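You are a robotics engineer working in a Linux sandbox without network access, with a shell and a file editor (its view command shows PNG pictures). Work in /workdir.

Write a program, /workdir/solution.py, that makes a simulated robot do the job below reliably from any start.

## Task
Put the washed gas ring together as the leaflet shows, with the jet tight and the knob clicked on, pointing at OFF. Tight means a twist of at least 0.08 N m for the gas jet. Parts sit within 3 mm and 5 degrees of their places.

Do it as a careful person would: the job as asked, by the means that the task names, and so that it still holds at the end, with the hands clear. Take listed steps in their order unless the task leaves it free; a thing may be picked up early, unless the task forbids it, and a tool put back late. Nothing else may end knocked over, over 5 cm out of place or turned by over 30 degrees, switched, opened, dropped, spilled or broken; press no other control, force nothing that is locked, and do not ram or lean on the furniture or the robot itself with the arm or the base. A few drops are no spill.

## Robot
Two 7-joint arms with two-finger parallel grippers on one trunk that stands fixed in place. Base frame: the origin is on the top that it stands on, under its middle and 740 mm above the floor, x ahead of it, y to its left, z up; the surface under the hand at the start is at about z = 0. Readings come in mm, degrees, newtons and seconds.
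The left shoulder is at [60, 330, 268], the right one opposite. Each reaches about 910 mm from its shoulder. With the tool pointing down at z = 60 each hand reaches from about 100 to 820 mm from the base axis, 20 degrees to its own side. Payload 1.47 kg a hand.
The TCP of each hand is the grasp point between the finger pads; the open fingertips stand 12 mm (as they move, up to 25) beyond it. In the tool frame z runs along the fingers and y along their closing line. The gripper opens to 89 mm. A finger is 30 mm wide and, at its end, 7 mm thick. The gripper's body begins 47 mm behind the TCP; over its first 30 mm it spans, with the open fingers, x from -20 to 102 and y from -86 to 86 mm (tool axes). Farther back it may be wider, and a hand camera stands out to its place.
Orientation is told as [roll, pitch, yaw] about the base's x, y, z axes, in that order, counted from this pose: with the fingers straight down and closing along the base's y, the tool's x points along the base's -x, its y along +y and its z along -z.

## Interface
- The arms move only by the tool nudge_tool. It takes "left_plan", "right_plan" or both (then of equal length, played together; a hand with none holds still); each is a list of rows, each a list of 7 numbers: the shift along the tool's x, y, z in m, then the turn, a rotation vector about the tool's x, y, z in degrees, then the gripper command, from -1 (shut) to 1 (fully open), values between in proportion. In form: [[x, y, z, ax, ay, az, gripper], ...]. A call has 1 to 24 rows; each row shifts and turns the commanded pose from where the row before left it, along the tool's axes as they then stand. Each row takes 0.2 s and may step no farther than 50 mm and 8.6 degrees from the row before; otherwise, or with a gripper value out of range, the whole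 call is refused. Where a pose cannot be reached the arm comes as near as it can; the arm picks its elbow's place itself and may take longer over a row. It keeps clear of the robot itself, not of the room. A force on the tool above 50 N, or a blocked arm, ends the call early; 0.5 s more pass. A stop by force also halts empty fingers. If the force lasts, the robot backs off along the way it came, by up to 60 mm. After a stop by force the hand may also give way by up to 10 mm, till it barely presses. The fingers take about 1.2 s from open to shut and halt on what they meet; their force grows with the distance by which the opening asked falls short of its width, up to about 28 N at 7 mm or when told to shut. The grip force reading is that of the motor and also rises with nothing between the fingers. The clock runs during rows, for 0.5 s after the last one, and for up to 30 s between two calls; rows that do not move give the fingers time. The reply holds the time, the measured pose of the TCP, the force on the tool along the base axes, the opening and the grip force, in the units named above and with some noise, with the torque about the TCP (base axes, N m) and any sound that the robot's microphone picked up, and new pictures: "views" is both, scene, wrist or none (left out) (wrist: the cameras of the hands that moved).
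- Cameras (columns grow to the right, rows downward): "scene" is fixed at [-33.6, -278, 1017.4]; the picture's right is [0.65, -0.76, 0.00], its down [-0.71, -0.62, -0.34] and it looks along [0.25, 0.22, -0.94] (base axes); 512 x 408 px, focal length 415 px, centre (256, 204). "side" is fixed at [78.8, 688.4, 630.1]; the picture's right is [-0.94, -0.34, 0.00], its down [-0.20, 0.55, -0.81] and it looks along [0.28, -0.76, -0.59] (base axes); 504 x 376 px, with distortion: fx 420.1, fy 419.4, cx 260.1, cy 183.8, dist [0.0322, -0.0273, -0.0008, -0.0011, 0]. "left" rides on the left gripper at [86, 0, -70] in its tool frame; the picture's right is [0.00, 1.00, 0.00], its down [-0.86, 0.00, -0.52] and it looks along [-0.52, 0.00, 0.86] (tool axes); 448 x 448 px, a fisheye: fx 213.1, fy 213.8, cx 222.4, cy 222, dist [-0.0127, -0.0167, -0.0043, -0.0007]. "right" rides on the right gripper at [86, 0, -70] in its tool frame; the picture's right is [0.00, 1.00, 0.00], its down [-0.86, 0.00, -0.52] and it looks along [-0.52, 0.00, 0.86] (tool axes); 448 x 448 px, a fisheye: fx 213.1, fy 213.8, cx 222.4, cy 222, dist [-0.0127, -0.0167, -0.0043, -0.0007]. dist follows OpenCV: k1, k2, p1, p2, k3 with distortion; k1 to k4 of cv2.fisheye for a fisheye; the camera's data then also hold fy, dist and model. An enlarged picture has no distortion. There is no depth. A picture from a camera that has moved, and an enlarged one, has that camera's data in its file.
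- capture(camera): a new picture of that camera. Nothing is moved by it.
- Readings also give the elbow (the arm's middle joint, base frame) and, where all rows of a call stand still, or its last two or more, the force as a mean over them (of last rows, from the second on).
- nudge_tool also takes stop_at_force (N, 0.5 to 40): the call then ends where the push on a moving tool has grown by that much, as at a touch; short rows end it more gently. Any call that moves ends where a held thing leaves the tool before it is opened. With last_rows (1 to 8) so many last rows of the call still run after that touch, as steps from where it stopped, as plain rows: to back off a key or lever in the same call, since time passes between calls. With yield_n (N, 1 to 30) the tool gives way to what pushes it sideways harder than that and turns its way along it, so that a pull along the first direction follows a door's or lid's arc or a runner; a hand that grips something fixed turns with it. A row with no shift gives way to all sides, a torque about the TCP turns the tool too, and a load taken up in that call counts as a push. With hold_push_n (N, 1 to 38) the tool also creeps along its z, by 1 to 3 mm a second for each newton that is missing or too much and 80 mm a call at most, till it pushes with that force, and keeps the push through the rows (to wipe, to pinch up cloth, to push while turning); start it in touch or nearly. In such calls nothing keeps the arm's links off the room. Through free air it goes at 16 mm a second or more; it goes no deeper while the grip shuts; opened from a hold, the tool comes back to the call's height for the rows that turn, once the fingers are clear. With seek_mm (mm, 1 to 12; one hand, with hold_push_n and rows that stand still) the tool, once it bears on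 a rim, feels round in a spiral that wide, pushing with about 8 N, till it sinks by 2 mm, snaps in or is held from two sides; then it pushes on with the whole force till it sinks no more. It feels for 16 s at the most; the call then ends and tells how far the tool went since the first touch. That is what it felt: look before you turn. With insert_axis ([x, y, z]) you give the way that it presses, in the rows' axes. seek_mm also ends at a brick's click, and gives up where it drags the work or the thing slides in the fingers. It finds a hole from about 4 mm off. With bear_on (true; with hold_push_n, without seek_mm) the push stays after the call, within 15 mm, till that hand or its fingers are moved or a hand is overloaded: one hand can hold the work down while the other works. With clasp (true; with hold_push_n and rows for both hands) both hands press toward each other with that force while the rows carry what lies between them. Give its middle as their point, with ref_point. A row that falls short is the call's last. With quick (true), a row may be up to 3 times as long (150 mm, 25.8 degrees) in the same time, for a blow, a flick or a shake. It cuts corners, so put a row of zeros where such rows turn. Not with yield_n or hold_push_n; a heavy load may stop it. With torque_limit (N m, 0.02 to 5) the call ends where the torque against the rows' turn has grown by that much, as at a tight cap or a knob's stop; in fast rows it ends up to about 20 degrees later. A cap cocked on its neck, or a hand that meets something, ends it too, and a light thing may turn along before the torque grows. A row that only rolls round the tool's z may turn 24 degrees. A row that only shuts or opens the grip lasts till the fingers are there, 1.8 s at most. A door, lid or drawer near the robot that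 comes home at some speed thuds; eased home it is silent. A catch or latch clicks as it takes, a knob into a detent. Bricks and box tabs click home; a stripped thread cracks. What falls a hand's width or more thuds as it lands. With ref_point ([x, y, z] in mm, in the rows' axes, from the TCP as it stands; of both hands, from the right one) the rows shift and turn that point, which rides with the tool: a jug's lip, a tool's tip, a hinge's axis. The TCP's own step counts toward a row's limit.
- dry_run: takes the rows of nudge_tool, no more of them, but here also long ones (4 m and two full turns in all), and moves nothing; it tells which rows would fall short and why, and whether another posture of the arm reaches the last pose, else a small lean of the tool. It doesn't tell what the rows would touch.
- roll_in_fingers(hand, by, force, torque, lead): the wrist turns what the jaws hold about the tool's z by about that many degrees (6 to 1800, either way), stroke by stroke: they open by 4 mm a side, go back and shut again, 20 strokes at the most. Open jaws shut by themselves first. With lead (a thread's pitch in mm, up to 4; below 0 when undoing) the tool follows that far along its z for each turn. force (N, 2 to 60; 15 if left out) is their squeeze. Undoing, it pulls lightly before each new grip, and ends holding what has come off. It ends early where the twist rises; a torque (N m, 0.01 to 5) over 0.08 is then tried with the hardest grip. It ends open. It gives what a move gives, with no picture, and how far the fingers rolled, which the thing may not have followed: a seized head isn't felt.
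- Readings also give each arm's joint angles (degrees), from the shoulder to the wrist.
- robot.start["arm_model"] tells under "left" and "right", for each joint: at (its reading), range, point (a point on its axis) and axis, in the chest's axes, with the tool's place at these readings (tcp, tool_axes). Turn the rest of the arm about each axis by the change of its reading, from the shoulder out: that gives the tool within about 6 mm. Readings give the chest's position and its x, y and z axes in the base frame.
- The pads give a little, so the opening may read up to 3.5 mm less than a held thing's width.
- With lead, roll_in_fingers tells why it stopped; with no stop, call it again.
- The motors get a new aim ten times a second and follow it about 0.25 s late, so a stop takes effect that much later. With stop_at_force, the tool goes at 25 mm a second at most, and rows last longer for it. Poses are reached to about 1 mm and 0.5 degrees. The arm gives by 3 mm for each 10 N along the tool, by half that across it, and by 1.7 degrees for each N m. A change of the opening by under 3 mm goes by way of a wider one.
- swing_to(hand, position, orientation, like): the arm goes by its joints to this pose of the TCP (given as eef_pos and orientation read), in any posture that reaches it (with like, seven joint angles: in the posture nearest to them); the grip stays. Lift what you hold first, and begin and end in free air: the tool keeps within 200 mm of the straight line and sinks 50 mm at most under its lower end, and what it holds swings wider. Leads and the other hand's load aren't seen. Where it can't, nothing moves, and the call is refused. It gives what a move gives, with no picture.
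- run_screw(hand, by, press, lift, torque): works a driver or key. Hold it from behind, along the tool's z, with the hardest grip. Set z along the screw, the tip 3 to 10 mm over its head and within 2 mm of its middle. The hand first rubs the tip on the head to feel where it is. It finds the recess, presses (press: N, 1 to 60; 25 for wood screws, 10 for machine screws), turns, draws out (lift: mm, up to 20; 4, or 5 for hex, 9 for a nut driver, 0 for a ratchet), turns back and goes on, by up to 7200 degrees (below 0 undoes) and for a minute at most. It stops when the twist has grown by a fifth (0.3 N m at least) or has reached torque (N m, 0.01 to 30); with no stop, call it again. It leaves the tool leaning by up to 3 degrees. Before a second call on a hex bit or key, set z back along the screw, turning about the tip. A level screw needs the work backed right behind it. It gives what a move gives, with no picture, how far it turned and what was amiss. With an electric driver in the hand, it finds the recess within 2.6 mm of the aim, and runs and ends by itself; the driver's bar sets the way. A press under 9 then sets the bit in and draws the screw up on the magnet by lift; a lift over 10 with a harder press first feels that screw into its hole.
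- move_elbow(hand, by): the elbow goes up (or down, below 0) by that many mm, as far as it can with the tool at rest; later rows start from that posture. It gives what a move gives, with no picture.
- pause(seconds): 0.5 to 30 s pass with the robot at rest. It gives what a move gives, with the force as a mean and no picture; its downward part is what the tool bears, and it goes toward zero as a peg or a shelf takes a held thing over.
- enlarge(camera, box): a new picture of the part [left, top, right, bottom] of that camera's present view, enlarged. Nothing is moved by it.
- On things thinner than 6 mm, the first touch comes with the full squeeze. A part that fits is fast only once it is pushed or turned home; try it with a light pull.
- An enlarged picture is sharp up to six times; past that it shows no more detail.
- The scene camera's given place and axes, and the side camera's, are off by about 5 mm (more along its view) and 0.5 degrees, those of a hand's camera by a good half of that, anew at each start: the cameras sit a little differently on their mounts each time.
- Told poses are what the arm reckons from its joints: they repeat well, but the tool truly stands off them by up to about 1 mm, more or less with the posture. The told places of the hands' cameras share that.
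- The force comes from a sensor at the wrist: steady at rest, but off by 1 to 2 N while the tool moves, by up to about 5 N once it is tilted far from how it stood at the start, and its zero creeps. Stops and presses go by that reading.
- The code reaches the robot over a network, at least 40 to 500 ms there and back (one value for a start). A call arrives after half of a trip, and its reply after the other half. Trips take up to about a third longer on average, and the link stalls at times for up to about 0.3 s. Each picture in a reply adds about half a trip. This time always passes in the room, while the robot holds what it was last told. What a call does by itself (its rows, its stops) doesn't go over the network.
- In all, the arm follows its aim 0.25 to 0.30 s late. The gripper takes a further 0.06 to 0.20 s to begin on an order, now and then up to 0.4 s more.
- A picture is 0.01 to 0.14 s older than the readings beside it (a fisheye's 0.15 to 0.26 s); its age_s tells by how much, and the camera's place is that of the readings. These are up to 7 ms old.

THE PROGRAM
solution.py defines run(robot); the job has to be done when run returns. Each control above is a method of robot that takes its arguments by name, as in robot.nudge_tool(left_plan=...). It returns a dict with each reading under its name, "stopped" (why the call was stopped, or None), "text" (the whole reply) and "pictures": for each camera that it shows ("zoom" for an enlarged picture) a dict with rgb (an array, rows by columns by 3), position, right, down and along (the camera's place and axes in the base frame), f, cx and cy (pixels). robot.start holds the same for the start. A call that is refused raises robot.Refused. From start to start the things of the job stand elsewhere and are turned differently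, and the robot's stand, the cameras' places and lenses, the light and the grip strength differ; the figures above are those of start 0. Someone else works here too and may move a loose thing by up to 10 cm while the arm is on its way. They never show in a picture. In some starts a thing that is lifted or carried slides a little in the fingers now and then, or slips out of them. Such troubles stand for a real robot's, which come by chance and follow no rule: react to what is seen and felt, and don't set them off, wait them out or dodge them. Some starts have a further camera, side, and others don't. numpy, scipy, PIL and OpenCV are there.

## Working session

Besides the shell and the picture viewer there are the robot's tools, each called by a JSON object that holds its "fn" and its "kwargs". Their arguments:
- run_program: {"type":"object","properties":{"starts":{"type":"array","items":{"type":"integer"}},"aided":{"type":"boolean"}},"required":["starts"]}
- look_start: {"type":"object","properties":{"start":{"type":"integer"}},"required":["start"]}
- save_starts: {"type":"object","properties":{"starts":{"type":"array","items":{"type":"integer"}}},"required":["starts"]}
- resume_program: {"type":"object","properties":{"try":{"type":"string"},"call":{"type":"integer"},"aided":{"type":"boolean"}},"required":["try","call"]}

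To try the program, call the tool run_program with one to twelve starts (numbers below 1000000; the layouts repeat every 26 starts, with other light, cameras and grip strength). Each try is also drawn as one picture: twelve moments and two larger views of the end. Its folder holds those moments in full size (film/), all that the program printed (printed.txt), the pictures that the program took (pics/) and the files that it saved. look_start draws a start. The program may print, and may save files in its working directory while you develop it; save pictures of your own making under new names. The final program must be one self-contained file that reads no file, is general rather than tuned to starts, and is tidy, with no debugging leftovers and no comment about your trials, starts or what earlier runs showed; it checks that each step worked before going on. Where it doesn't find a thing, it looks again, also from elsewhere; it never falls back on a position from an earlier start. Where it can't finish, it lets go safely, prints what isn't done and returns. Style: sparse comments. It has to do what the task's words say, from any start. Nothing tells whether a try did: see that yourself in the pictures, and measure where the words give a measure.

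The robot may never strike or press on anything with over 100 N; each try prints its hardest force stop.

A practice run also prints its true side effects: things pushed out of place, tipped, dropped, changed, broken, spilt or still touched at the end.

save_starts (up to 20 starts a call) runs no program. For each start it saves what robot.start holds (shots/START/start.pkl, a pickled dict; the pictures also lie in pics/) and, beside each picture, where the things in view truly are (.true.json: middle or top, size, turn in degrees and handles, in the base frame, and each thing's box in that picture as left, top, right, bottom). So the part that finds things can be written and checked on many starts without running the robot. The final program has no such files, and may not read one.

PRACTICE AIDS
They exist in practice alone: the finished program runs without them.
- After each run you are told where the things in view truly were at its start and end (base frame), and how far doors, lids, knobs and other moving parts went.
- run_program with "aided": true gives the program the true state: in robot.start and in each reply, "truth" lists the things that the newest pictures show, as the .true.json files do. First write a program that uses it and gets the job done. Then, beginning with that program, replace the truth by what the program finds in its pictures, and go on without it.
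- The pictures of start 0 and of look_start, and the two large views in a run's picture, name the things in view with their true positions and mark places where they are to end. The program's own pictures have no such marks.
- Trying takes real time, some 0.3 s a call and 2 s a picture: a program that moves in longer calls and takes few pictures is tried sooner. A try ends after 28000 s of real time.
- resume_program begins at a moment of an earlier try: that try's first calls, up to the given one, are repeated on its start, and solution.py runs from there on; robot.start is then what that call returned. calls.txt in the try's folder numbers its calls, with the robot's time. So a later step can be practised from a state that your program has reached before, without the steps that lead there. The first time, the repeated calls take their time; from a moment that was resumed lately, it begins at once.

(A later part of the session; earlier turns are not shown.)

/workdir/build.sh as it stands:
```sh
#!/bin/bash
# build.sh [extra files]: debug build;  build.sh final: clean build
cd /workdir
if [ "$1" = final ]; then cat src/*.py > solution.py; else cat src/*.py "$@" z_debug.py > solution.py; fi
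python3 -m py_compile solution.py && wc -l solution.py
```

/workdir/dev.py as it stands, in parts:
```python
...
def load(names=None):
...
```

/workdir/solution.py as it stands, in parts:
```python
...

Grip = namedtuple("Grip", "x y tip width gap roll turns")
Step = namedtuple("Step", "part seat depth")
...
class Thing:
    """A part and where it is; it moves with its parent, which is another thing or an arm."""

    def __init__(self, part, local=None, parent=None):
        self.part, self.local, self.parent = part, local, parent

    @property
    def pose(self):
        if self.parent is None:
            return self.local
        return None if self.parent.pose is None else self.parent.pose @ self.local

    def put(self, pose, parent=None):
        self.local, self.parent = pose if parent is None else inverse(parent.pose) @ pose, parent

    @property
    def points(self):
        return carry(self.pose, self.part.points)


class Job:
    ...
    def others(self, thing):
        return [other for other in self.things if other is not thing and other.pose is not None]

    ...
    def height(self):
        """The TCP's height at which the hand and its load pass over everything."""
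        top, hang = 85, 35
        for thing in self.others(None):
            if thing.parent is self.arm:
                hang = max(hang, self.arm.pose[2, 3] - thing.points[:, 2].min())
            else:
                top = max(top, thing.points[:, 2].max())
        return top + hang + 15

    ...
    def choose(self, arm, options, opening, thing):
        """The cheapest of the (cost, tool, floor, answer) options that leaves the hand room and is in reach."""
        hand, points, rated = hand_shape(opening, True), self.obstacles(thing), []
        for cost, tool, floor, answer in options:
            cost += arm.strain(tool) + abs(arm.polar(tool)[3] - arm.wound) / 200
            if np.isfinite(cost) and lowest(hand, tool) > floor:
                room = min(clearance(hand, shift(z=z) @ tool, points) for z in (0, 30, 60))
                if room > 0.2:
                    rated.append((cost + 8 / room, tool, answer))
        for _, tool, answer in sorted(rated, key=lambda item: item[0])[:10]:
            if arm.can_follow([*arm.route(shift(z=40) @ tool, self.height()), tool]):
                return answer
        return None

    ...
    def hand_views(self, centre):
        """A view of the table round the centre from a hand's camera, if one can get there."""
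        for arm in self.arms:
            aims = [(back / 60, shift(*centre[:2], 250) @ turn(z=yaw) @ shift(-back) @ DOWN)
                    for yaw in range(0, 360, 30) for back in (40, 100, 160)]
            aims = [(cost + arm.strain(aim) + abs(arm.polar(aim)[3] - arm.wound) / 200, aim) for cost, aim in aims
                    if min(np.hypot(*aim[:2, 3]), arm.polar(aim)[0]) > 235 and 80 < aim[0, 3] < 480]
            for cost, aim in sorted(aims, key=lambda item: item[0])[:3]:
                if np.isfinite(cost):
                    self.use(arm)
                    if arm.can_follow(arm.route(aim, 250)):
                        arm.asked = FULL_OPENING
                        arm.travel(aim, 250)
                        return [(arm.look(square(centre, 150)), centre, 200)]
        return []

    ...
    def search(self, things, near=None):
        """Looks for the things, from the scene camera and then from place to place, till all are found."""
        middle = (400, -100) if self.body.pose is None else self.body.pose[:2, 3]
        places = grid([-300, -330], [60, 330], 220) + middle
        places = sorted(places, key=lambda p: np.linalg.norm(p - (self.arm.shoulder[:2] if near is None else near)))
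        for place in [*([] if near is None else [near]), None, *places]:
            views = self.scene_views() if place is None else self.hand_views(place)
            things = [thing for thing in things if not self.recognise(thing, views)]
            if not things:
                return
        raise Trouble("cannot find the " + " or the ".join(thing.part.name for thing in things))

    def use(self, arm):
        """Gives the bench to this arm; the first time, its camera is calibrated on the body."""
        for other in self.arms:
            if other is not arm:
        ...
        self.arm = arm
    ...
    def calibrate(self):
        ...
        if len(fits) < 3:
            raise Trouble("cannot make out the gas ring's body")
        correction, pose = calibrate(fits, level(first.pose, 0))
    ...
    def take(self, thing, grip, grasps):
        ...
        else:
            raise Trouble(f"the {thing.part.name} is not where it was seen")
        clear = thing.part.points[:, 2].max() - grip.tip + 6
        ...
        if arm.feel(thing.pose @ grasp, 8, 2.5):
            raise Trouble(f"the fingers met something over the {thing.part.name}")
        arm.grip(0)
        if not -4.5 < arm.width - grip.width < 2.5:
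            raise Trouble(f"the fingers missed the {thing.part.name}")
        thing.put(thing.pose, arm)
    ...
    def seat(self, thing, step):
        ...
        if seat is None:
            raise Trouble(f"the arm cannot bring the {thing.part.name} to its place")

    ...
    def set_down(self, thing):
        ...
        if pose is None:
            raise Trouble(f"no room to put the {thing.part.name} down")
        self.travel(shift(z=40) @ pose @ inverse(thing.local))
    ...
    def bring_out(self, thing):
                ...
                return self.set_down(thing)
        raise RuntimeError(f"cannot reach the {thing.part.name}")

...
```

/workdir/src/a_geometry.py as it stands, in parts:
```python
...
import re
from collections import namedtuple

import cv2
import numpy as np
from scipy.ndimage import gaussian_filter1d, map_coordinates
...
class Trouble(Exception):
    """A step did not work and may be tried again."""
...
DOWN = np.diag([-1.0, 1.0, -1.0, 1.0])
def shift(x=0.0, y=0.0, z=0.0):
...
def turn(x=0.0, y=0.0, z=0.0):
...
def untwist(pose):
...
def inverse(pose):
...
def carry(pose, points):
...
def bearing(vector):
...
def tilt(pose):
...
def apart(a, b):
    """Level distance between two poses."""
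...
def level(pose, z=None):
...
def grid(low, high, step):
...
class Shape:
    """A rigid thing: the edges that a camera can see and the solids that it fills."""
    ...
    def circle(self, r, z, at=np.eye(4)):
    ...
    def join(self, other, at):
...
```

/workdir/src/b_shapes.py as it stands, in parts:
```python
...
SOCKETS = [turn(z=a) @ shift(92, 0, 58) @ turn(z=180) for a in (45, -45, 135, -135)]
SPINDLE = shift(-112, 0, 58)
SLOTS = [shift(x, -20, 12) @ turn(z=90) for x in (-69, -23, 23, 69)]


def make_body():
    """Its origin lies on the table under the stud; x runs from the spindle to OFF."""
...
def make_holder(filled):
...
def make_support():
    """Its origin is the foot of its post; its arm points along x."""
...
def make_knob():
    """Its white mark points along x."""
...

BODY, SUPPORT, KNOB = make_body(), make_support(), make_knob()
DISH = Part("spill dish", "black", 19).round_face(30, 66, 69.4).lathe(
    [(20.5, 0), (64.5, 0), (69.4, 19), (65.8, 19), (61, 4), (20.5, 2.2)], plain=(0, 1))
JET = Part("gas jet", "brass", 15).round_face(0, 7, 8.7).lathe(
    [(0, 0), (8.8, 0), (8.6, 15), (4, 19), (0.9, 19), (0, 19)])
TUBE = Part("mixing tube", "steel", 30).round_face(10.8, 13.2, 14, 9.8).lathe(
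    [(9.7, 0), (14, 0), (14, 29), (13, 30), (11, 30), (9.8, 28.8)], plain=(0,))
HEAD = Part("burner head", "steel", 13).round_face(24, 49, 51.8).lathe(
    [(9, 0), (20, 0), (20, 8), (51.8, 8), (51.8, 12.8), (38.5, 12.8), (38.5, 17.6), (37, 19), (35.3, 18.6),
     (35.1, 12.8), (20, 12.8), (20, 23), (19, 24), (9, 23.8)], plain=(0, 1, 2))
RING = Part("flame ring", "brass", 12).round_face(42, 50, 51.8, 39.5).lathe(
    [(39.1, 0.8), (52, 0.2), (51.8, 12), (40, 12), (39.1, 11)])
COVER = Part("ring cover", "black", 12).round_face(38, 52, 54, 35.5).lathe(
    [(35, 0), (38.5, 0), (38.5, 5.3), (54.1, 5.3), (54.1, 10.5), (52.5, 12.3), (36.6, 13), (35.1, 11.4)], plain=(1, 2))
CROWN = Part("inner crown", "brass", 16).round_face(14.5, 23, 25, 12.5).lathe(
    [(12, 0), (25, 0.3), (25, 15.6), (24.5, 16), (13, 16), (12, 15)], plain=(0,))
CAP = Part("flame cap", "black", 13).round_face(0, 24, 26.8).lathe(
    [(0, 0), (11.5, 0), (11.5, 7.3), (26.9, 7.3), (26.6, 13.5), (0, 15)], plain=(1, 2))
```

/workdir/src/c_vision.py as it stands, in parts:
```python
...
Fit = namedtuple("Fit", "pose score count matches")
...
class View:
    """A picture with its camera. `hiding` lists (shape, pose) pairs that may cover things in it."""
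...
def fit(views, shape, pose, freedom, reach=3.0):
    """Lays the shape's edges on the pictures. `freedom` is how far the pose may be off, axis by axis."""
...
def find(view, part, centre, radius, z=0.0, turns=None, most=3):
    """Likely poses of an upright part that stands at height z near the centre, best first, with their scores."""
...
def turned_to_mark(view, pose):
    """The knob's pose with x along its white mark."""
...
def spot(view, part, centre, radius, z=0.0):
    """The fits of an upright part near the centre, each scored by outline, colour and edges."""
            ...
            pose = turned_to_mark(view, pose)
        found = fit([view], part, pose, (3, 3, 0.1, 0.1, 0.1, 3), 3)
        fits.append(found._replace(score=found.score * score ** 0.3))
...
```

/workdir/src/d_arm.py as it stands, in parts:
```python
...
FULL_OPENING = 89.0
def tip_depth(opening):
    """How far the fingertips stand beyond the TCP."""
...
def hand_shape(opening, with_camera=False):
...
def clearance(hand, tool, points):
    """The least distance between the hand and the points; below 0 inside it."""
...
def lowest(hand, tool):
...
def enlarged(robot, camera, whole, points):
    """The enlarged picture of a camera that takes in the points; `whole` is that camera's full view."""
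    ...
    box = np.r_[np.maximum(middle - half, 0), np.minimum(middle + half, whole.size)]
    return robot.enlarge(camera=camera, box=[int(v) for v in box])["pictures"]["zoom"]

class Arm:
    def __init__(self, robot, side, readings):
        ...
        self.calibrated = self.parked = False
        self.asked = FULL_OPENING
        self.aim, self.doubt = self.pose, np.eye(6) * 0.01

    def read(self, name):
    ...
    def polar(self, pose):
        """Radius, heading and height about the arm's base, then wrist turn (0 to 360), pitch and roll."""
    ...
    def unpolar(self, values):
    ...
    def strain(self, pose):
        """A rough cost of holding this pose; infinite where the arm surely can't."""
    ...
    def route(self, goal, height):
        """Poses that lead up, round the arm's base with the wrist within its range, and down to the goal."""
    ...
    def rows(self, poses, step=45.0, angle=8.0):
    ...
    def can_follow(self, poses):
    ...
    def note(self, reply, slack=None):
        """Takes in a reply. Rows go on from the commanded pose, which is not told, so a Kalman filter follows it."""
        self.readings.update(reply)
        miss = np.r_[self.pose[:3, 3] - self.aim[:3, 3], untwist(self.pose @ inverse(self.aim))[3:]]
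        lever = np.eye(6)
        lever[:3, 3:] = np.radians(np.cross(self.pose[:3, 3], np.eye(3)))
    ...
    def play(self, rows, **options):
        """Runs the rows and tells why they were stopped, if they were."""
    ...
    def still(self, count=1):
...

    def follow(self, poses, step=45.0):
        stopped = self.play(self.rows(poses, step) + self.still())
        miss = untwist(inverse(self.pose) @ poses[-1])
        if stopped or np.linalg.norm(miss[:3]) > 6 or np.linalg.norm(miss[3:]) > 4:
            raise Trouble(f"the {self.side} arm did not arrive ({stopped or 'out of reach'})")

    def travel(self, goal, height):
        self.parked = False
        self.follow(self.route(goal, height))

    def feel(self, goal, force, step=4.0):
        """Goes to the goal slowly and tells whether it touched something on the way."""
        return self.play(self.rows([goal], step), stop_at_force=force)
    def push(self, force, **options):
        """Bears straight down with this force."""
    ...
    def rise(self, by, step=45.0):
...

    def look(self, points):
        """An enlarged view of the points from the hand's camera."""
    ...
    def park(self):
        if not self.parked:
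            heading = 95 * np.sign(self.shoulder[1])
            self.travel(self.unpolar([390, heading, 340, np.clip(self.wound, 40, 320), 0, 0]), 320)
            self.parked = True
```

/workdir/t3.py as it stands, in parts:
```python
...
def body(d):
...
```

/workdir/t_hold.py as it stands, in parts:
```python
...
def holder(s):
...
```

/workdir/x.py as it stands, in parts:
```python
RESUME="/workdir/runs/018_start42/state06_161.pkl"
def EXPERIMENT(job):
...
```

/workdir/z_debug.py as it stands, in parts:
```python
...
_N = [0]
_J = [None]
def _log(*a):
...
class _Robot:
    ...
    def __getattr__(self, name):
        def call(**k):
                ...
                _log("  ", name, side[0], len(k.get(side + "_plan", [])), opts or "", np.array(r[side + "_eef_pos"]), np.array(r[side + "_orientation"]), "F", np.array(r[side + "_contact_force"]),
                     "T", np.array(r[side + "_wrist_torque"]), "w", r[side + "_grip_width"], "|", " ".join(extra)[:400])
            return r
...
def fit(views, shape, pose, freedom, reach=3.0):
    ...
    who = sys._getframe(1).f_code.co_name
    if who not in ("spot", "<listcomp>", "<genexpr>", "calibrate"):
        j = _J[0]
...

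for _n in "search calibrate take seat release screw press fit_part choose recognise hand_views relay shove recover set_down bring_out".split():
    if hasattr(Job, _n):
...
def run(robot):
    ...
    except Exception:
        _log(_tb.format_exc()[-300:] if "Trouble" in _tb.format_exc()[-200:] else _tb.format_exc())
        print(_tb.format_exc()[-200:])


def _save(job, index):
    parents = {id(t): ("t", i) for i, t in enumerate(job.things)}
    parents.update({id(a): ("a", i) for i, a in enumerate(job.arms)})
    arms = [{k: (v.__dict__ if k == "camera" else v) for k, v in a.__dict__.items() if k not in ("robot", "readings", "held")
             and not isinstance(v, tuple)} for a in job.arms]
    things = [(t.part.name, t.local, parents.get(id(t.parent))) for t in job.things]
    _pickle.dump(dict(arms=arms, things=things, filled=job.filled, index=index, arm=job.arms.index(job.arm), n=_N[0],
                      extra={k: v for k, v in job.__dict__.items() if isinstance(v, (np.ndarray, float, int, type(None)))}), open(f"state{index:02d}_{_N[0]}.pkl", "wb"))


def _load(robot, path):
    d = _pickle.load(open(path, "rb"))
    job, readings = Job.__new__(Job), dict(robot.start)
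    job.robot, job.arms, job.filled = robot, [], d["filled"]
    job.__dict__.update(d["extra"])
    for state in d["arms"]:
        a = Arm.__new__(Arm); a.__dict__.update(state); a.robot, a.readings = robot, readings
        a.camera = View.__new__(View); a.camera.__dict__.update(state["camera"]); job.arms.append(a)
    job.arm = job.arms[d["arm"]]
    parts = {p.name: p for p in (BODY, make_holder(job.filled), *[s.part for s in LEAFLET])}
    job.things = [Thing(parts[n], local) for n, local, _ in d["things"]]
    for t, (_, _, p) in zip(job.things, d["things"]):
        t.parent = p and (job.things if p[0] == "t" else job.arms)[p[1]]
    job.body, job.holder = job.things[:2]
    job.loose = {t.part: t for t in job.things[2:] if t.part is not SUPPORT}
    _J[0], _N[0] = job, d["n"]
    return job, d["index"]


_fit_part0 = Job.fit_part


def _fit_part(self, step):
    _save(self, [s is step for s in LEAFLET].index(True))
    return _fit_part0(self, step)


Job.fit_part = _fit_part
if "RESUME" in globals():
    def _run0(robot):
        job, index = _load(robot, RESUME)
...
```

View /workdir/m.png

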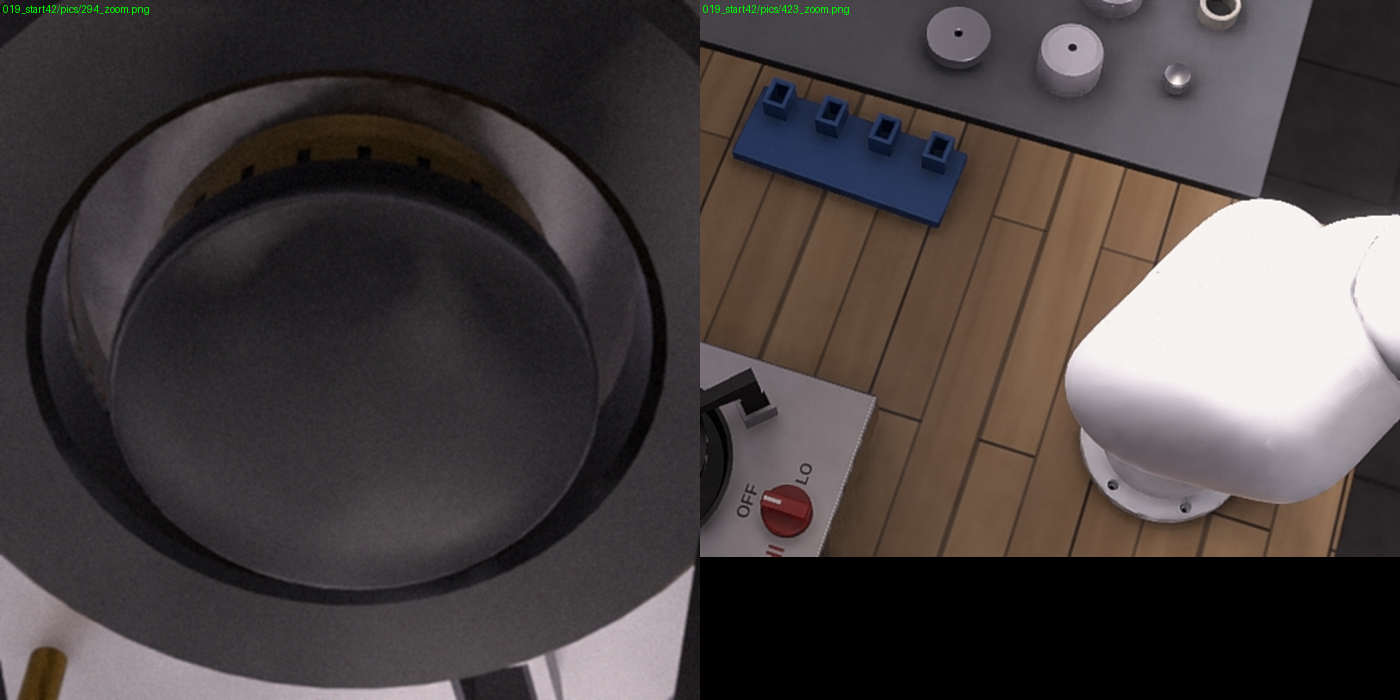

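```bash
cd /workdir; cp -r src src_old1; python3 - <<'E'
import re
s=open('src/b_shapes.py').read()
s=s.replace('''SLOTS = [shift(x, -20, 12) @ turn(z=90) for x in (-69, -23, 23, 69)]
''','''SLOTS = [shift(x, -20, 12) @ turn(z=90) for x in (-69, -23, 23, 69)]
SAG = shift(z=-0.5) @ turn(y=1)  # how a support stands in a socket
''')
open('src/b_shapes.py','w').write(s)

s=open('src/d_arm.py').read()
s=s.replace('''        self.asked = FULL_OPENING
        self.aim,''','''        self.asked, self.heard = FULL_OPENING, []
        self.aim,''')
s=s.replace('''        self.readings.update(reply)
''','''        self.readings.update(reply)
        self.heard += re.findall(r"heard: (.*)", reply["text"])
''')
old=s[s.index("    def follow"):s.index("    def travel")]
s=s.replace(old,'''    def follow(self, poses, step=45.0):
        for way in (poses, poses[-1:]):
            stopped = self.play(self.rows(way, step) + self.still())
            miss = untwist(inverse(self.pose) @ poses[-1])
            distance, angle = np.linalg.norm(miss.reshape(2, 3), axis=1)
            if stopped or distance > 15:
                break
            if distance < 2.5 and angle < 2:
                return
        raise Trouble(f"the {self.side} arm did not arrive ({stopped or 'out of reach'})")

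''')
s=s.replace('''    def look(self, points):''','''    def raise_elbow(self):
        self.note(self.robot.move_elbow(hand=self.side, by=300))

    def look(self, points):''')
s=s.replace('''            heading = 95 * np.sign(self.shoulder[1])
''','''            heading = 95 * np.sign(self.shoulder[1])
            self.raise_elbow()
''')
open('src/d_arm.py','w').write(s)
E
cat > src/e_job.py <<'E'


# ---------------------------------------------------------------- the job

Grip = namedtuple("Grip", "x y tip width gap roll turns")
Step = namedtuple("Step", "part seat depth short")
ROUND = range(0, 360, 15)
GRIPS = {
    DISH: Grip(0, 63.1, 7, 6, 7, -16, ROUND),
    JET: Grip(0, 0, 3, 17.6, 8, 0, ROUND),
    TUBE: Grip(0, 0, 8, 28, 8, 0, ROUND),
    HEAD: Grip(0, 0, 14.5, 40, 3.5, 0, ROUND),
    RING: Grip(0, 43.9, 7, 16, 6, 0, ROUND),
    COVER: Grip(0, 42.7, 4.5, 22.6, 5, 0, ROUND),
    CROWN: Grip(0, 0, 10, 50, 6, 0, ROUND),
    CAP: Grip(0, 0, 6.5, 54, 6, 0, ROUND),
    SUPPORT: Grip(8, 0, 50, 10, 8, 0, (0, 180)),
    KNOB: Grip(0, 0, 13.5, 11.6, 8, 0, (0, 180)),
}
LEANING_GRIPS = {
    **GRIPS,
    TUBE: GRIPS[TUBE]._replace(tip=5),
    CROWN: GRIPS[CROWN]._replace(tip=2),
    CAP: GRIPS[CAP]._replace(tip=2),
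    SUPPORT: Grip(23, 0, 50, 62, 5, 0, (90, 270)),
    KNOB: Grip(0, 0, 2, 36, 8, 0, ROUND),
}
LEANS = (0, 15, -15, 30, -30, 45, -45)
LEAFLET = [
    Step(DISH, shift(z=58), 6, 0),
    Step(JET, shift(z=64), 10, 4),
    Step(TUBE, shift(z=64), 19, 0),
    Step(HEAD, shift(z=74), 20, 0),
    Step(RING, shift(z=87), 6, 0),
    Step(COVER, shift(z=94.5), 5, 0),
    Step(CROWN, shift(z=92), 6, 3),
    Step(CAP, shift(z=102), 6, 0),
    *[Step(SUPPORT, socket @ SAG, 19, 0) for socket in SOCKETS],
    Step(KNOB, SPINDLE @ shift(z=2), 12, 0),
]
FLAT = (2, 2, 0.01, 0.01, 0.01, 2)
LEAFLET_STAND = grid([120, -245, 0], [320, 265, 0], 15) @ np.array([[1, 0, 1.37], [0, 1, 0], [0, 0, 0]]) - (0, 0, 165)
COLUMN = np.concatenate([Shape("column").circle(1, z).points for z in range(10, 340, 20)])


def grasps(grip, leans=(0,)):
    """Poses of the tool on a part, in the part's frame. A grip with a y takes a round part by its wall."""
    for yaw, flip, lean in product(grip.turns, (0, 180) if grip.y else (0,), leans):
        corner = 15.5 * np.sin(np.radians(lean))
        tip = shift(grip.x) @ turn(z=yaw) @ shift(0, grip.y, grip.tip) @ turn(x=grip.roll) @ turn(z=flip)
        yield tip @ shift(-corner, 0, abs(corner)) @ turn(y=lean) @ shift(z=tip_depth(grip.width)) @ DOWN


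def square(centre, half, z=0.0):
    return grid([-half, -half, z], [half, half, z], 2 * half) + (*centre[:2], 0)


class Thing:
    """A part and where it is; it moves with its parent, which is another thing or an arm."""

    def __init__(self, part, local=None, parent=None):
        self.part, self.local, self.parent = part, local, parent
        self.lost = parent is None
        self.grip = None

    @property
    def pose(self):
        if self.parent is None:
            return self.local
        return None if self.parent.pose is None else self.parent.pose @ self.local

    def put(self, pose, parent=None):
        self.local, self.parent = pose if parent is None else inverse(parent.pose) @ pose, parent
        self.lost = False

    @property
    def points(self):
        return carry(self.pose, self.part.points)


class Job:
    def __init__(self, robot):
        readings = dict(robot.start)
        self.robot = robot
        self.arms = [Arm(robot, side, readings) for side in ("right", "left")]
        self.arm = self.arms[0]
        self.body, self.holder = Thing(BODY), Thing(HOLDER)
        self.things = [self.body, self.holder, *[Thing(SUPPORT, slot @ SAG, self.holder) for slot in SLOTS]]
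        self.things += [Thing(step.part) for step in LEAFLET if step.part is not SUPPORT]
        self.done, self.bare, self.shunned = [], [], []
        self.scene_fix = np.eye(4)

    # -------- the room

    def others(self, thing):
        return [other for other in self.things if other is not thing and other.pose is not None and not other.lost]

    def obstacles(self, thing):
        clouds = [other.points for other in self.others(thing)]
        clouds += [COLUMN * (65, 65, 1) + (*arm.shoulder[:2], 0) for arm in self.arms]
        return np.concatenate([*clouds, COLUMN * (30, 30, 1), carry(self.body.pose, LEAFLET_STAND)])

    def over_body(self, pose):
        x, y = (inverse(self.body.pose) @ pose)[:2, 3]
        return -142 < x < 98 and abs(y) < 102

    def height(self):
        """The TCP's height at which the hand and its load pass over everything."""
        top, hang = 85, 35
        for thing in self.others(None):
            if thing.parent is self.arm:
                hang = max(hang, self.arm.pose[2, 3] - thing.points[:, 2].min())
            else:
                top = max(top, thing.points[:, 2].max())
        return top + hang + 15

    def travel(self, goal):
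        self.arm.travel(goal, self.height())

    def choose(self, options, opening, thing):
        """The cheapest of the (cost, tool, floor, answer) options that leaves the hand room and is in reach."""
        arm, hand, points, rated = self.arm, hand_shape(opening, True), self.obstacles(thing), []
        for cost, tool, floor, answer in options:
            cost += arm.strain(tool) + abs(arm.polar(tool)[3] - arm.wound) / 200
            if np.isfinite(cost) and lowest(hand, tool) > floor:
                room = min(clearance(hand, shift(z=z) @ tool, points) for z in (0, 30, 60))
                if room > 0.2:
                    cost += sum(3 for other in self.shunned if np.abs(untwist(inverse(other) @ tool)).max() < 20)
                    rated.append((cost + 8 / room, tool, answer))
        for _, tool, answer in sorted(rated, key=lambda item: item[0])[:14]:
            if arm.can_follow([*arm.route(shift(z=55) @ tool, self.height()), tool]):
                return answer
        return None

    # -------- looking

    def view(self, thing, margin):
        points = thing.points
        view = self.arm.look(np.concatenate([points + offset for offset in square((0, 0), margin)]))
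        view.hiding += [(other.part, other.pose) for other in self.others(thing) if apart(other.pose, thing.pose) < 220]
        return view

    def scene_views(self):
        for arm in self.arms:
            arm.park()
        whole = View(self.robot.capture(camera="scene")["pictures"]["scene"])
        if self.body.pose is None:
            return [(whole, (400, 0), 500)]
        whole.pose, views = self.scene_fix @ whole.pose, []
        for centre in grid([-250, -265], [40, 265], 300) + self.body.pose[:2, 3]:
            views.append((View(enlarged(self.robot, "scene", whole, square(centre, 190)), whole.pose), centre, 230))
        return views

    def hand_views(self, centre):
        """A view of the table round the centre from a hand's camera, if one can get there."""
        for arm in self.arms:
            aims = [(back / 60, shift(*centre[:2], 250) @ turn(z=yaw) @ shift(-back) @ DOWN)
                    for yaw in range(0, 360, 30) for back in (30, 80, 130, 180)]
            aims = [(cost + arm.strain(aim) + abs(arm.polar(aim)[3] - arm.wound) / 200, aim) for cost, aim in aims
                    if np.hypot(*aim[:2, 3]) > 170 and arm.polar(aim)[0] > 200 and 40 < aim[0, 3] < 480]
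            for cost, aim in sorted(aims, key=lambda item: item[0])[:3]:
                if np.isfinite(cost):
                    self.use(arm)
                    if arm.can_follow(arm.route(aim, 250)):
                        arm.asked = FULL_OPENING
                        arm.travel(aim, 250)
                        return [(arm.look(square(centre, 150)), centre, 200)]
        return []

    def recognise(self, thing, views):
        """Takes the best sighting on the table that isn't another thing as the thing's place."""
        part, sure = thing.part, 0.42
        if thing is self.holder:
            part, sure = make_holder([other.local for other in self.things if other.parent is thing]), 0.36
        fits = [found for view, centre, radius in views for found in spot(view, part, centre, radius)]
        for found in sorted(fits, key=lambda found: -found.score):
            if found.score > sure and (thing is self.body or not self.over_body(found.pose)):
                thing.put(found.pose)
                return True
        return False

    def search(self, things):
        """Looks for the things where they were, from the scene camera, and then from place to place."""
        middle = (400, -100) if self.body.pose is None else self.body.pose[:2, 3]
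        places = sorted(grid([-300, -330], [60, 330], 220) + middle, key=lambda p: np.linalg.norm(p - (60, -330)))
        for place in [*(thing.pose[:2, 3] for thing in things if thing.pose is not None), None, *places]:
            views = self.scene_views() if place is None else self.hand_views(place)
            things = [thing for thing in things if not self.recognise(thing, views)]
            if not things:
                return
        raise Trouble("cannot find the " + " or the ".join(thing.part.name for thing in things))

    def use(self, arm):
        """Gives the bench to this arm; the first time, its camera is calibrated on the body."""
        for other in self.arms:
            if other is not arm:
                other.park()
        self.arm = arm
        arm.raise_elbow()
        if not arm.calibrated and not self.body.lost:
            self.calibrate()

    def calibrate(self):
        arm, views = self.arm, []
        arm.asked = FULL_OPENING
        for k, wrist in enumerate((50, 115, 180, 245, 310)[::1 if arm.wound < 180 else -1]):
            place = arm.polar(self.body.pose @ shift(-20, 45 * (-1) ** k, max(170, self.height())))
            arm.travel(arm.unpolar([min(place[0], 620), *place[1:3], wrist, 0, 0]), place[2])
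            views.append(arm.look(carry(self.body.pose, square((-20, 0), 100, 58))))
            views[-1].hiding += [(other.part, other.pose) for other in self.done]
        rough = [pose for _, pose in find(views[0], BODY, self.body.pose[:2, 3], 80, most=2)]
        starts = [pose @ shift(z=z) @ turn(z=a) for pose, z, a in product(rough, range(-12, 13, 4), range(-2, 3))]
        fits = [fit(views[:1], BODY, pose, (4, 4, 3, 0.5, 0.5, 1), 8) for pose in starts]
        first = max(fits, key=lambda found: found.score, default=Fit(self.body.pose, 0, 0, []))
        fits = [fit([view], BODY, level(first.pose), (5, 5, 2, 0.5, 0.5, 1), 14) for view in views]
        fits = [found for found in fits if found.score > max(0.45, 0.8 * first.score)]
        if len(fits) < 3:
            raise Trouble("cannot make out the gas ring's body")
        correction, pose = calibrate(fits, level(first.pose, 0))
        arm.lens, arm.calibrated = arm.lens @ correction, True
        self.scene_fix = shift(*(pose - self.body.pose)[:2, 3]) @ self.scene_fix
        self.body.put(pose)
        arm.raise_elbow()

    def sight(self, thing, doubt=5):
        """Refines the place of a thing that stands under the hand."""
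        view = self.view(thing, doubt + 3)
        fits = [fit([view], thing.part, thing.pose, FLAT, 5)]
        if doubt > 5 and tilt(thing.pose) < 3:
            turns = [bearing(thing.pose[:2, 0]) + a for a in (-6, -3, 0, 3, 6)] if len(thing.part.turns) > 1 else None
            for _, pose in find(view, thing.part, thing.pose[:2, 3], doubt, thing.pose[2, 3], turns, 1):
                pose = turned_to_mark(view, pose) if thing.part is KNOB else pose
                fits.append(fit([view], thing.part, pose @ inverse(level(thing.pose)) @ thing.pose, FLAT, 3))
        found = max(fits, key=lambda found: found.score)
        if found.score < 0.4:
            (thing.parent if thing.parent is self.holder else thing).lost = True
            raise Trouble(f"the {thing.part.name} is not where it was")
        thing.put(found.pose, thing.parent)

    def holds(self, thing):
        return thing.parent is self.arm and self.arm.width > max(thing.grip.width - 4.5, 2)

    def inspect_load(self, thing):
        """Measures how the thing sits in the fingers, where it may have slid or swung; False if it can't."""
        if not self.holds(thing):
            raise Trouble(f"the {thing.part.name} has slipped out of the fingers")
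        view, tool, freedom = self.view(thing, 10), self.arm.pose, (2, 2, 1, 2, 2, 2)
        found = fit([view], thing.part, thing.pose, freedom, 4)
        if found.score < 0.55:
            pads = tool @ shift(z=tip_depth(thing.grip.width) - 4)
            for drop, swing in product((0, 3, 6, 10, 14), (0, -7, 7, -15, 15, -25, 25)):
                start = pads @ turn(y=swing) @ inverse(pads) @ shift(z=-drop) @ thing.pose
                other = fit([view], thing.part, start, freedom, 3)
                found = other if other.score > found.score + 0.02 else found
        if found.score > 0.36:
            thing.put(found.pose, self.arm)
        return found.score > 0.36

    def is_seated(self, thing, step):
        seat = self.body.pose @ step.seat
        thing.put(seat if len(GRIPS[thing.part].turns) == 2 else seat @ turn(z=bearing(thing.pose[:2, 0])), self.body)
        view = self.view(thing, 10)
        found = fit([view], thing.part, thing.pose, (1, 1, 2, 2, 2, 3), 4)
        off = untwist(inverse(thing.pose) @ found.pose)
        if thing.part is KNOB:
            off[5] = max(abs(off[5]), abs(untwist(inverse(seat) @ turned_to_mark(view, found.pose))[5]) - 10)
        deep = off[2] < (1.6 if thing.part in (JET, KNOB) else 2.8)
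        thing.lost = not (found.score > 0.4 and deep and np.hypot(*off[:2]) < 2.8 and np.abs(off[3:]).max() < 4.5)
        return not thing.lost

    # -------- handling

    def take(self, thing, grip, rated):
        """Picks the thing up with one of the (cost, grasp) pairs; False if this arm has no way to."""
        arm, opening, doubt = self.arm, grip.width + 2 * grip.gap, 20
        for _ in range(3):
            floor = thing.points[:, 2].min() + 0.5
            grasp = self.choose([(cost, thing.pose @ each, floor, each) for cost, each in rated], opening, thing)
            if grasp is None:
                return False
            arm.asked, thing.grip, was = opening, grip, thing.pose
            self.travel(shift(z=55) @ was @ grasp)
            self.sight(thing, doubt)
            if len(grip.turns) > 2:
                thing.put(thing.pose @ turn(z=-untwist(inverse(was) @ thing.pose)[5]) if thing.part is not KNOB
                          else thing.pose, thing.parent)
            if np.abs(untwist(inverse(was) @ thing.pose)).max() < 6 and arm.can_follow([thing.pose @ grasp]):
                break
        else:
            return False
        clear = thing.points[:, 2].max() - lowest(hand_shape(opening), thing.pose @ grasp) + 5
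        arm.follow([shift(z=55) @ thing.pose @ grasp, shift(z=clear) @ thing.pose @ grasp])
        self.sight(thing)
        self.shunned.append(thing.pose @ grasp)
        arm.follow([shift(z=clear) @ thing.pose @ grasp])
        if arm.feel(thing.pose @ grasp, 8, 2.5):
            raise Trouble(f"the fingers met something over the {thing.part.name}")
        arm.grip(0)
        if not max(grip.width - 4.5, 2) < arm.width < grip.width + 2.5:
            raise Trouble(f"the fingers missed the {thing.part.name}")
        self.shunned.pop()
        if thing.parent is None:
            self.bare.append(thing.pose)
        thing.put(thing.pose, arm)
        arm.follow([shift(z=clear + 15) @ arm.aim], 10)
        if not self.inspect_load(thing):
            raise Trouble(f"the {thing.part.name} sits badly in the fingers")
        return True

    def release(self, thing, parent):
        self.arm.grip(thing.grip.width + min(2 * thing.grip.gap, 7))
        thing.put(thing.pose, parent)
        self.arm.rise(40, 15)

    def insert(self, thing, parent, seats, depth, short=0):
        """Lowers the held thing into one of the parent's seats, `depth` deep, till it is `short` of it."""
        arm = self.arm

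        def goal(seat, above):
            return shift(z=above) @ parent.pose @ seat @ inverse(thing.local)

        def stuck():
            return thing.pose[2, 3] > (parent.pose @ seat)[2, 3] + short + 1.5

        seat = self.choose([(0, goal(seat, short + 3), 0, seat) for seat in seats], thing.grip.width + 6, thing)
        if seat is None:
            raise Trouble(f"the arm cannot bring the {thing.part.name} to its place")
        self.travel(goal(seat, depth + 18))
        for _ in range(3):
            self.sight(parent)
            if not self.inspect_load(thing):
                break
            arm.follow([goal(seat, depth + 18)])
            arm.feel(goal(seat, depth + 3), 8) or arm.feel(goal(seat, -5), 8, 1.0)
            if stuck() and self.inspect_load(thing) and stuck():
                arm.push(12, seek_mm=3)
            if not self.holds(thing):
                break
            if not stuck() or self.inspect_load(thing) and not stuck():
                return
            arm.follow([shift(z=goal(seat, depth + 18)[2, 3] - arm.aim[2, 3]) @ arm.aim], 10)
        raise Trouble(f"the {thing.part.name} does not go into its place")

    def tighten(self):
        for _ in range(3):
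            reply = self.robot.roll_in_fingers(hand=self.arm.side, by=1800, force=15, torque=0.15, lead=1.0)
            stopped = self.arm.note(reply)
            if stopped and "torque" in stopped:
                return
        raise Trouble("the gas jet does not tighten")

    def click_on(self):
        if not self.arm.heard:
            self.arm.push(25)

    def seat(self, thing, step):
        turns = GRIPS[thing.part].turns
        seats = [step.seat @ turn(z=yaw) for yaw in turns] if len(turns) > 2 else [step.seat]
        self.arm.heard.clear()
        self.insert(thing, self.body, seats, step.depth, step.short)
        if thing.part is JET:
            self.tighten()
        if thing.part is KNOB:
            self.click_on()
        self.release(thing, self.body)
        if not self.is_seated(thing, step):
            raise Trouble(f"the {thing.part.name} does not sit right")

    def free_spots(self, thing):
        """(cost, pose) pairs of bare spots on the table where the main hand can take the thing from above."""
        points, spots = self.obstacles(thing)[:, :2], []
        size = np.linalg.norm(thing.part.points[:, :2], axis=1).max()
        known = [shift(*pose[:2, 3]) for pose in self.bare]
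        for k, pose in enumerate(known + [self.body.pose @ shift(*p) for p in grid([-270, -280], [40, 280], 20)]):
            room = np.linalg.norm(points - pose[:2, 3], axis=1).min() - size
            radius, heading = self.arms[0].polar(pose)[:2]
            if room > 15 and not self.over_body(pose) and 270 < radius < 600 and np.hypot(*pose[:2, 3]) > 220:
                cost = apart(pose, thing.pose) / 300 + 60 / min(room, 70) + (k >= len(known))
                spots.append((cost, shift(*pose[:2, 3]) @ turn(z=heading)))
        spots.sort(key=lambda spot: spot[0])
        return [(cost, pose @ turn(z=side * yaw)) for (cost, pose), side, yaw
                in product(spots[:3] + spots[3:40:8], (1, -1), range(30, 151, 20))]

    def set_down(self, thing):
        """Stands the held thing where the main hand can take it from above."""
        arm = self.arm
        if thing.part is SUPPORT:
            taken = [other.local for other in self.things if other.parent is self.holder]
            slots = [slot @ SAG for slot in SLOTS if all(apart(slot, other) > 20 for other in taken)]
            self.insert(thing, self.holder, [max(slots, key=lambda slot: arm.polar(self.holder.pose @ slot)[0])], 20)
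            return self.release(thing, self.holder)
        options = [(cost, pose @ inverse(thing.local), 0, pose) for cost, pose in self.free_spots(thing)]
        pose = self.choose(options, thing.grip.width + 7, thing)
        if pose is None:
            raise Trouble(f"no room to put the {thing.part.name} down")
        self.travel(shift(z=40) @ pose @ inverse(thing.local))
        seen = self.inspect_load(thing)
        tool = pose @ inverse(thing.local)
        arm.feel(shift(z=5) @ tool, 6, 3.0) or arm.feel(shift(z=-6) @ tool, 6, 1.0)
        self.release(thing, None)
        if seen and thing.pose[2, 3] < 4:
            thing.put(level(thing.pose, 0))
        else:
            thing.lost = True

    def bring_out(self, thing):
        """Moves a thing that the main hand can't take from above, with a leaning grip or with the other hand."""
        grip = LEANING_GRIPS[thing.part]
        for arm in self.arms:
            self.use(arm)
            if self.take(thing, grip, [(tilt(grasp @ DOWN) / 10, grasp) for grasp in grasps(grip, LEANS)]):
                return self.set_down(thing)
        raise Trouble(f"cannot reach the {thing.part.name}")

    def back_off(self, thing):
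        """Clears the hand after a trouble, unless it holds the thing."""
        if not self.holds(thing):
            if thing.parent is not self.holder:
                thing.put(thing.pose)
            (thing.parent or thing).lost = True
            if thing.grip:
                self.arm.grip(max(self.arm.width + 6, thing.grip.width + 2 * thing.grip.gap))
        self.arm.rise(30, 15)

    def fit_part(self, step):
        spare = [thing for thing in self.things if thing.part is step.part and thing not in self.done]
        thing = max(spare, key=lambda thing: self.arms[0].polar(thing.pose)[0])
        grip, why = GRIPS[step.part], None
        if thing.parent is self.holder and len(spare) == len(SLOTS):
            self.holder.lost = True
        rated = [(tilt(grasp @ DOWN) / 10, grasp) for grasp in grasps(grip)]
        if len(grip.turns) == 2:
            rated = [(self.arms[0].strain(self.body.pose @ step.seat @ grasp) + 3.5 * k * (step.part is SUPPORT), grasp)
                     for k, (_, grasp) in enumerate(rated)]
        for _ in range(8):
            try:
                if self.holds(thing):
                    self.set_down(thing)
                lost = [other for other in self.things if other.lost]
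                if lost:
                    self.search(lost)
                self.use(self.arms[0])
                if self.take(thing, grip, rated):
                    self.seat(thing, step)
                    return self.done.append(thing)
                self.bring_out(thing)
            except Trouble as trouble:
                why = trouble
                self.back_off(thing)
        raise Trouble(why)

    def work(self):
        self.search([self.body])
        self.arms.sort(key=lambda arm: np.linalg.norm(arm.shoulder[:2] - self.body.pose[:2, 3]))
        self.use(self.arms[0])
        self.search([thing for thing in self.things if thing.lost])
        for step in LEAFLET:
            self.fit_part(step)

    def leave(self):
        for thing in self.things:
            if self.holds(thing):
                try:
                    self.set_down(thing)
                except Trouble:
                    self.arm.feel(shift(z=-self.arm.aim[2, 3]) @ self.arm.aim, 6, 2.0)
                    self.release(thing, None)
        for arm in self.arms:
            with suppress(Trouble):
                arm.park()


def run(robot):
    job = Job(robot)
    try:
        job.work()
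    except (Trouble, robot.Refused) as trouble:
        print(f"Stopped: {trouble}. Not fitted:", ", ".join(step.part.name for step in LEAFLET[len(job.done):]))
    else:
        print("The gas ring is together.")
    job.leave()
E
python3 - <<'E'
s=open('/workdir/src/a_geometry.py').read()
s=s.replace("from collections import namedtuple\n","from collections import namedtuple\nfrom contextlib import suppress\nfrom itertools import product\n")
open('/workdir/src/a_geometry.py','w').write(s)
s=open('/workdir/src/b_shapes.py').read()
s=s.replace("BODY, SUPPORT, KNOB = make_body(), make_support(), make_knob()\n","BODY, SUPPORT, KNOB = make_body(), make_support(), make_knob()\nHOLDER = make_holder([])\n")
open('/workdir/src/b_shapes.py','w').write(s)
s=open('/workdir/src/c_vision.py').read()
s=s.replace("(3, 3, 0.1, 0.1, 0.1, 3)","(3, 3, 0.01, 0.01, 0.01, 3)")
open('/workdir/src/c_vision.py','w').write(s)
E
```

```text
(no output)
```

```bash
cd /workdir; python3 - <<'E'
s=open('src/e_job.py').read()
s=s.replace(" and other.pose is not None and not other.lost]"," and other.pose is not None]")
s=s.replace('''            turns = [bearing(thing.pose[:2, 0]) + a for a in (-6, -3, 0, 3, 6)] if len(thing.part.turns) > 1 else None
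''','''            turns = bearing(thing.pose[:2, 0]) + (np.arange(-6, 7, 3) if len(thing.part.turns) > 1 else np.zeros(1))
''')
old=s[s.index("            if len(grip.turns) > 2:\n"):s.index("            if np.abs(untwist(inverse(was)")]
s=s.replace(old,"")
s=s.replace('''        places = sorted(grid([-300, -330], [60, 330], 220) + middle, key=lambda p: np.linalg.norm(p - (60, -330)))
''','''        places = list(grid([-300, -330], [60, 330], 220) + middle)
        places.sort(key=lambda place: np.linalg.norm(place - self.arms[0].shoulder[:2]))
''')
open('src/e_job.py','w').write(s)

s=open('z_debug.py').read()
old=s[s.index("def _save(job"):]
new='''def _save(job, index):
    parents = {id(t): ("t", i) for i, t in enumerate(job.things)}
    parents.update({id(a): ("a", i) for i, a in enumerate(job.arms)})
    arms = [{k: (v.__dict__ if k == "camera" else v) for k, v in a.__dict__.items() if k not in ("robot", "readings")} for a in job.arms]
    things = [(t.local, parents.get(id(t.parent)), t.lost, t.grip and tuple(t.grip)) for t in job.things]
    _pickle.dump(dict(arms=arms, things=things, index=index, arm=job.arms.index(job.arm), n=_N[0], done=[job.things.index(t) for t in job.done],
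                      extra={k: v for k, v in job.__dict__.items() if k in ("bare", "shunned", "scene_fix")}), open(f"state{index:02d}_{_N[0]}.pkl", "wb"))


def _load(robot, path):
    d = _pickle.load(open(path, "rb"))
    class R:
        start = _pickle.load(open("/workdir/shots/16/start.pkl", "rb"))
    job, readings = Job(R), dict(robot.start)
    job.robot = robot
    job.__dict__.update(d["extra"])
    for a, state in zip(job.arms, d["arms"]):
        a.__dict__.update(state); a.robot, a.readings = robot, readings
        a.camera = View.__new__(View); a.camera.__dict__.update(state["camera"])
    job.arm = job.arms[d["arm"]]
    for t, (local, p, lost, grip) in zip(job.things, d["things"]):
        t.local, t.lost, t.grip, t.parent = local, lost, grip and Grip(*grip), p and (job.things if p[0] == "t" else job.arms)[p[1]]
    job.done = [job.things[i] for i in d["done"]]
    _J[0], _N[0] = job, d["n"]
    return job, d["index"]


_fit_part0 = Job.fit_part


def _fit_part(self, step):
    _save(self, len(self.done))
    return _fit_part0(self, step)


Job.fit_part = _fit_part
if "RESUME" in globals():
    def _run0(robot):
        job, index = _load(robot, RESUME)
        if "EXPERIMENT" in globals():
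            return EXPERIMENT(job)
        try:
            for step in LEAFLET[index:globals().get("UNTIL", 99)]:
                job.fit_part(step)
        except Trouble as e:
            print("Stopped", e)
        job.leave()
'''
s=s.replace(old,new)
s=s.replace('''"search calibrate take seat release screw press fit_part choose recognise hand_views relay shove recover set_down bring_out"''','''"search calibrate take seat release tighten click_on fit_part choose recognise hand_views back_off set_down bring_out insert is_seated leave stand_up hand_over"''')
s=s.replace('''    if who not in ("spot", "<listcomp>", "<genexpr>", "calibrate"):''','''    if who not in ("spot", "<listcomp>", "<genexpr>", "calibrate") and not (who == "inspect_load" and reach == 3):''')
s=s.replace('''"w", r[side + "_grip_width"], "|"''','''"w", r[side + "_grip_width"], "E", int(r[side + "_elbow"][2]), "|"''')
s=s.replace('''        _log(_tb.format_exc()[-300:] if "Trouble" in _tb.format_exc()[-200:] else _tb.format_exc())
        print(_tb.format_exc()[-200:])''','''        _log(_tb.format_exc())
        print(_tb.format_exc()[-200:])''')
open('z_debug.py','w').write(s)
E
./build.sh
```

```text
1335 solution.py
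```

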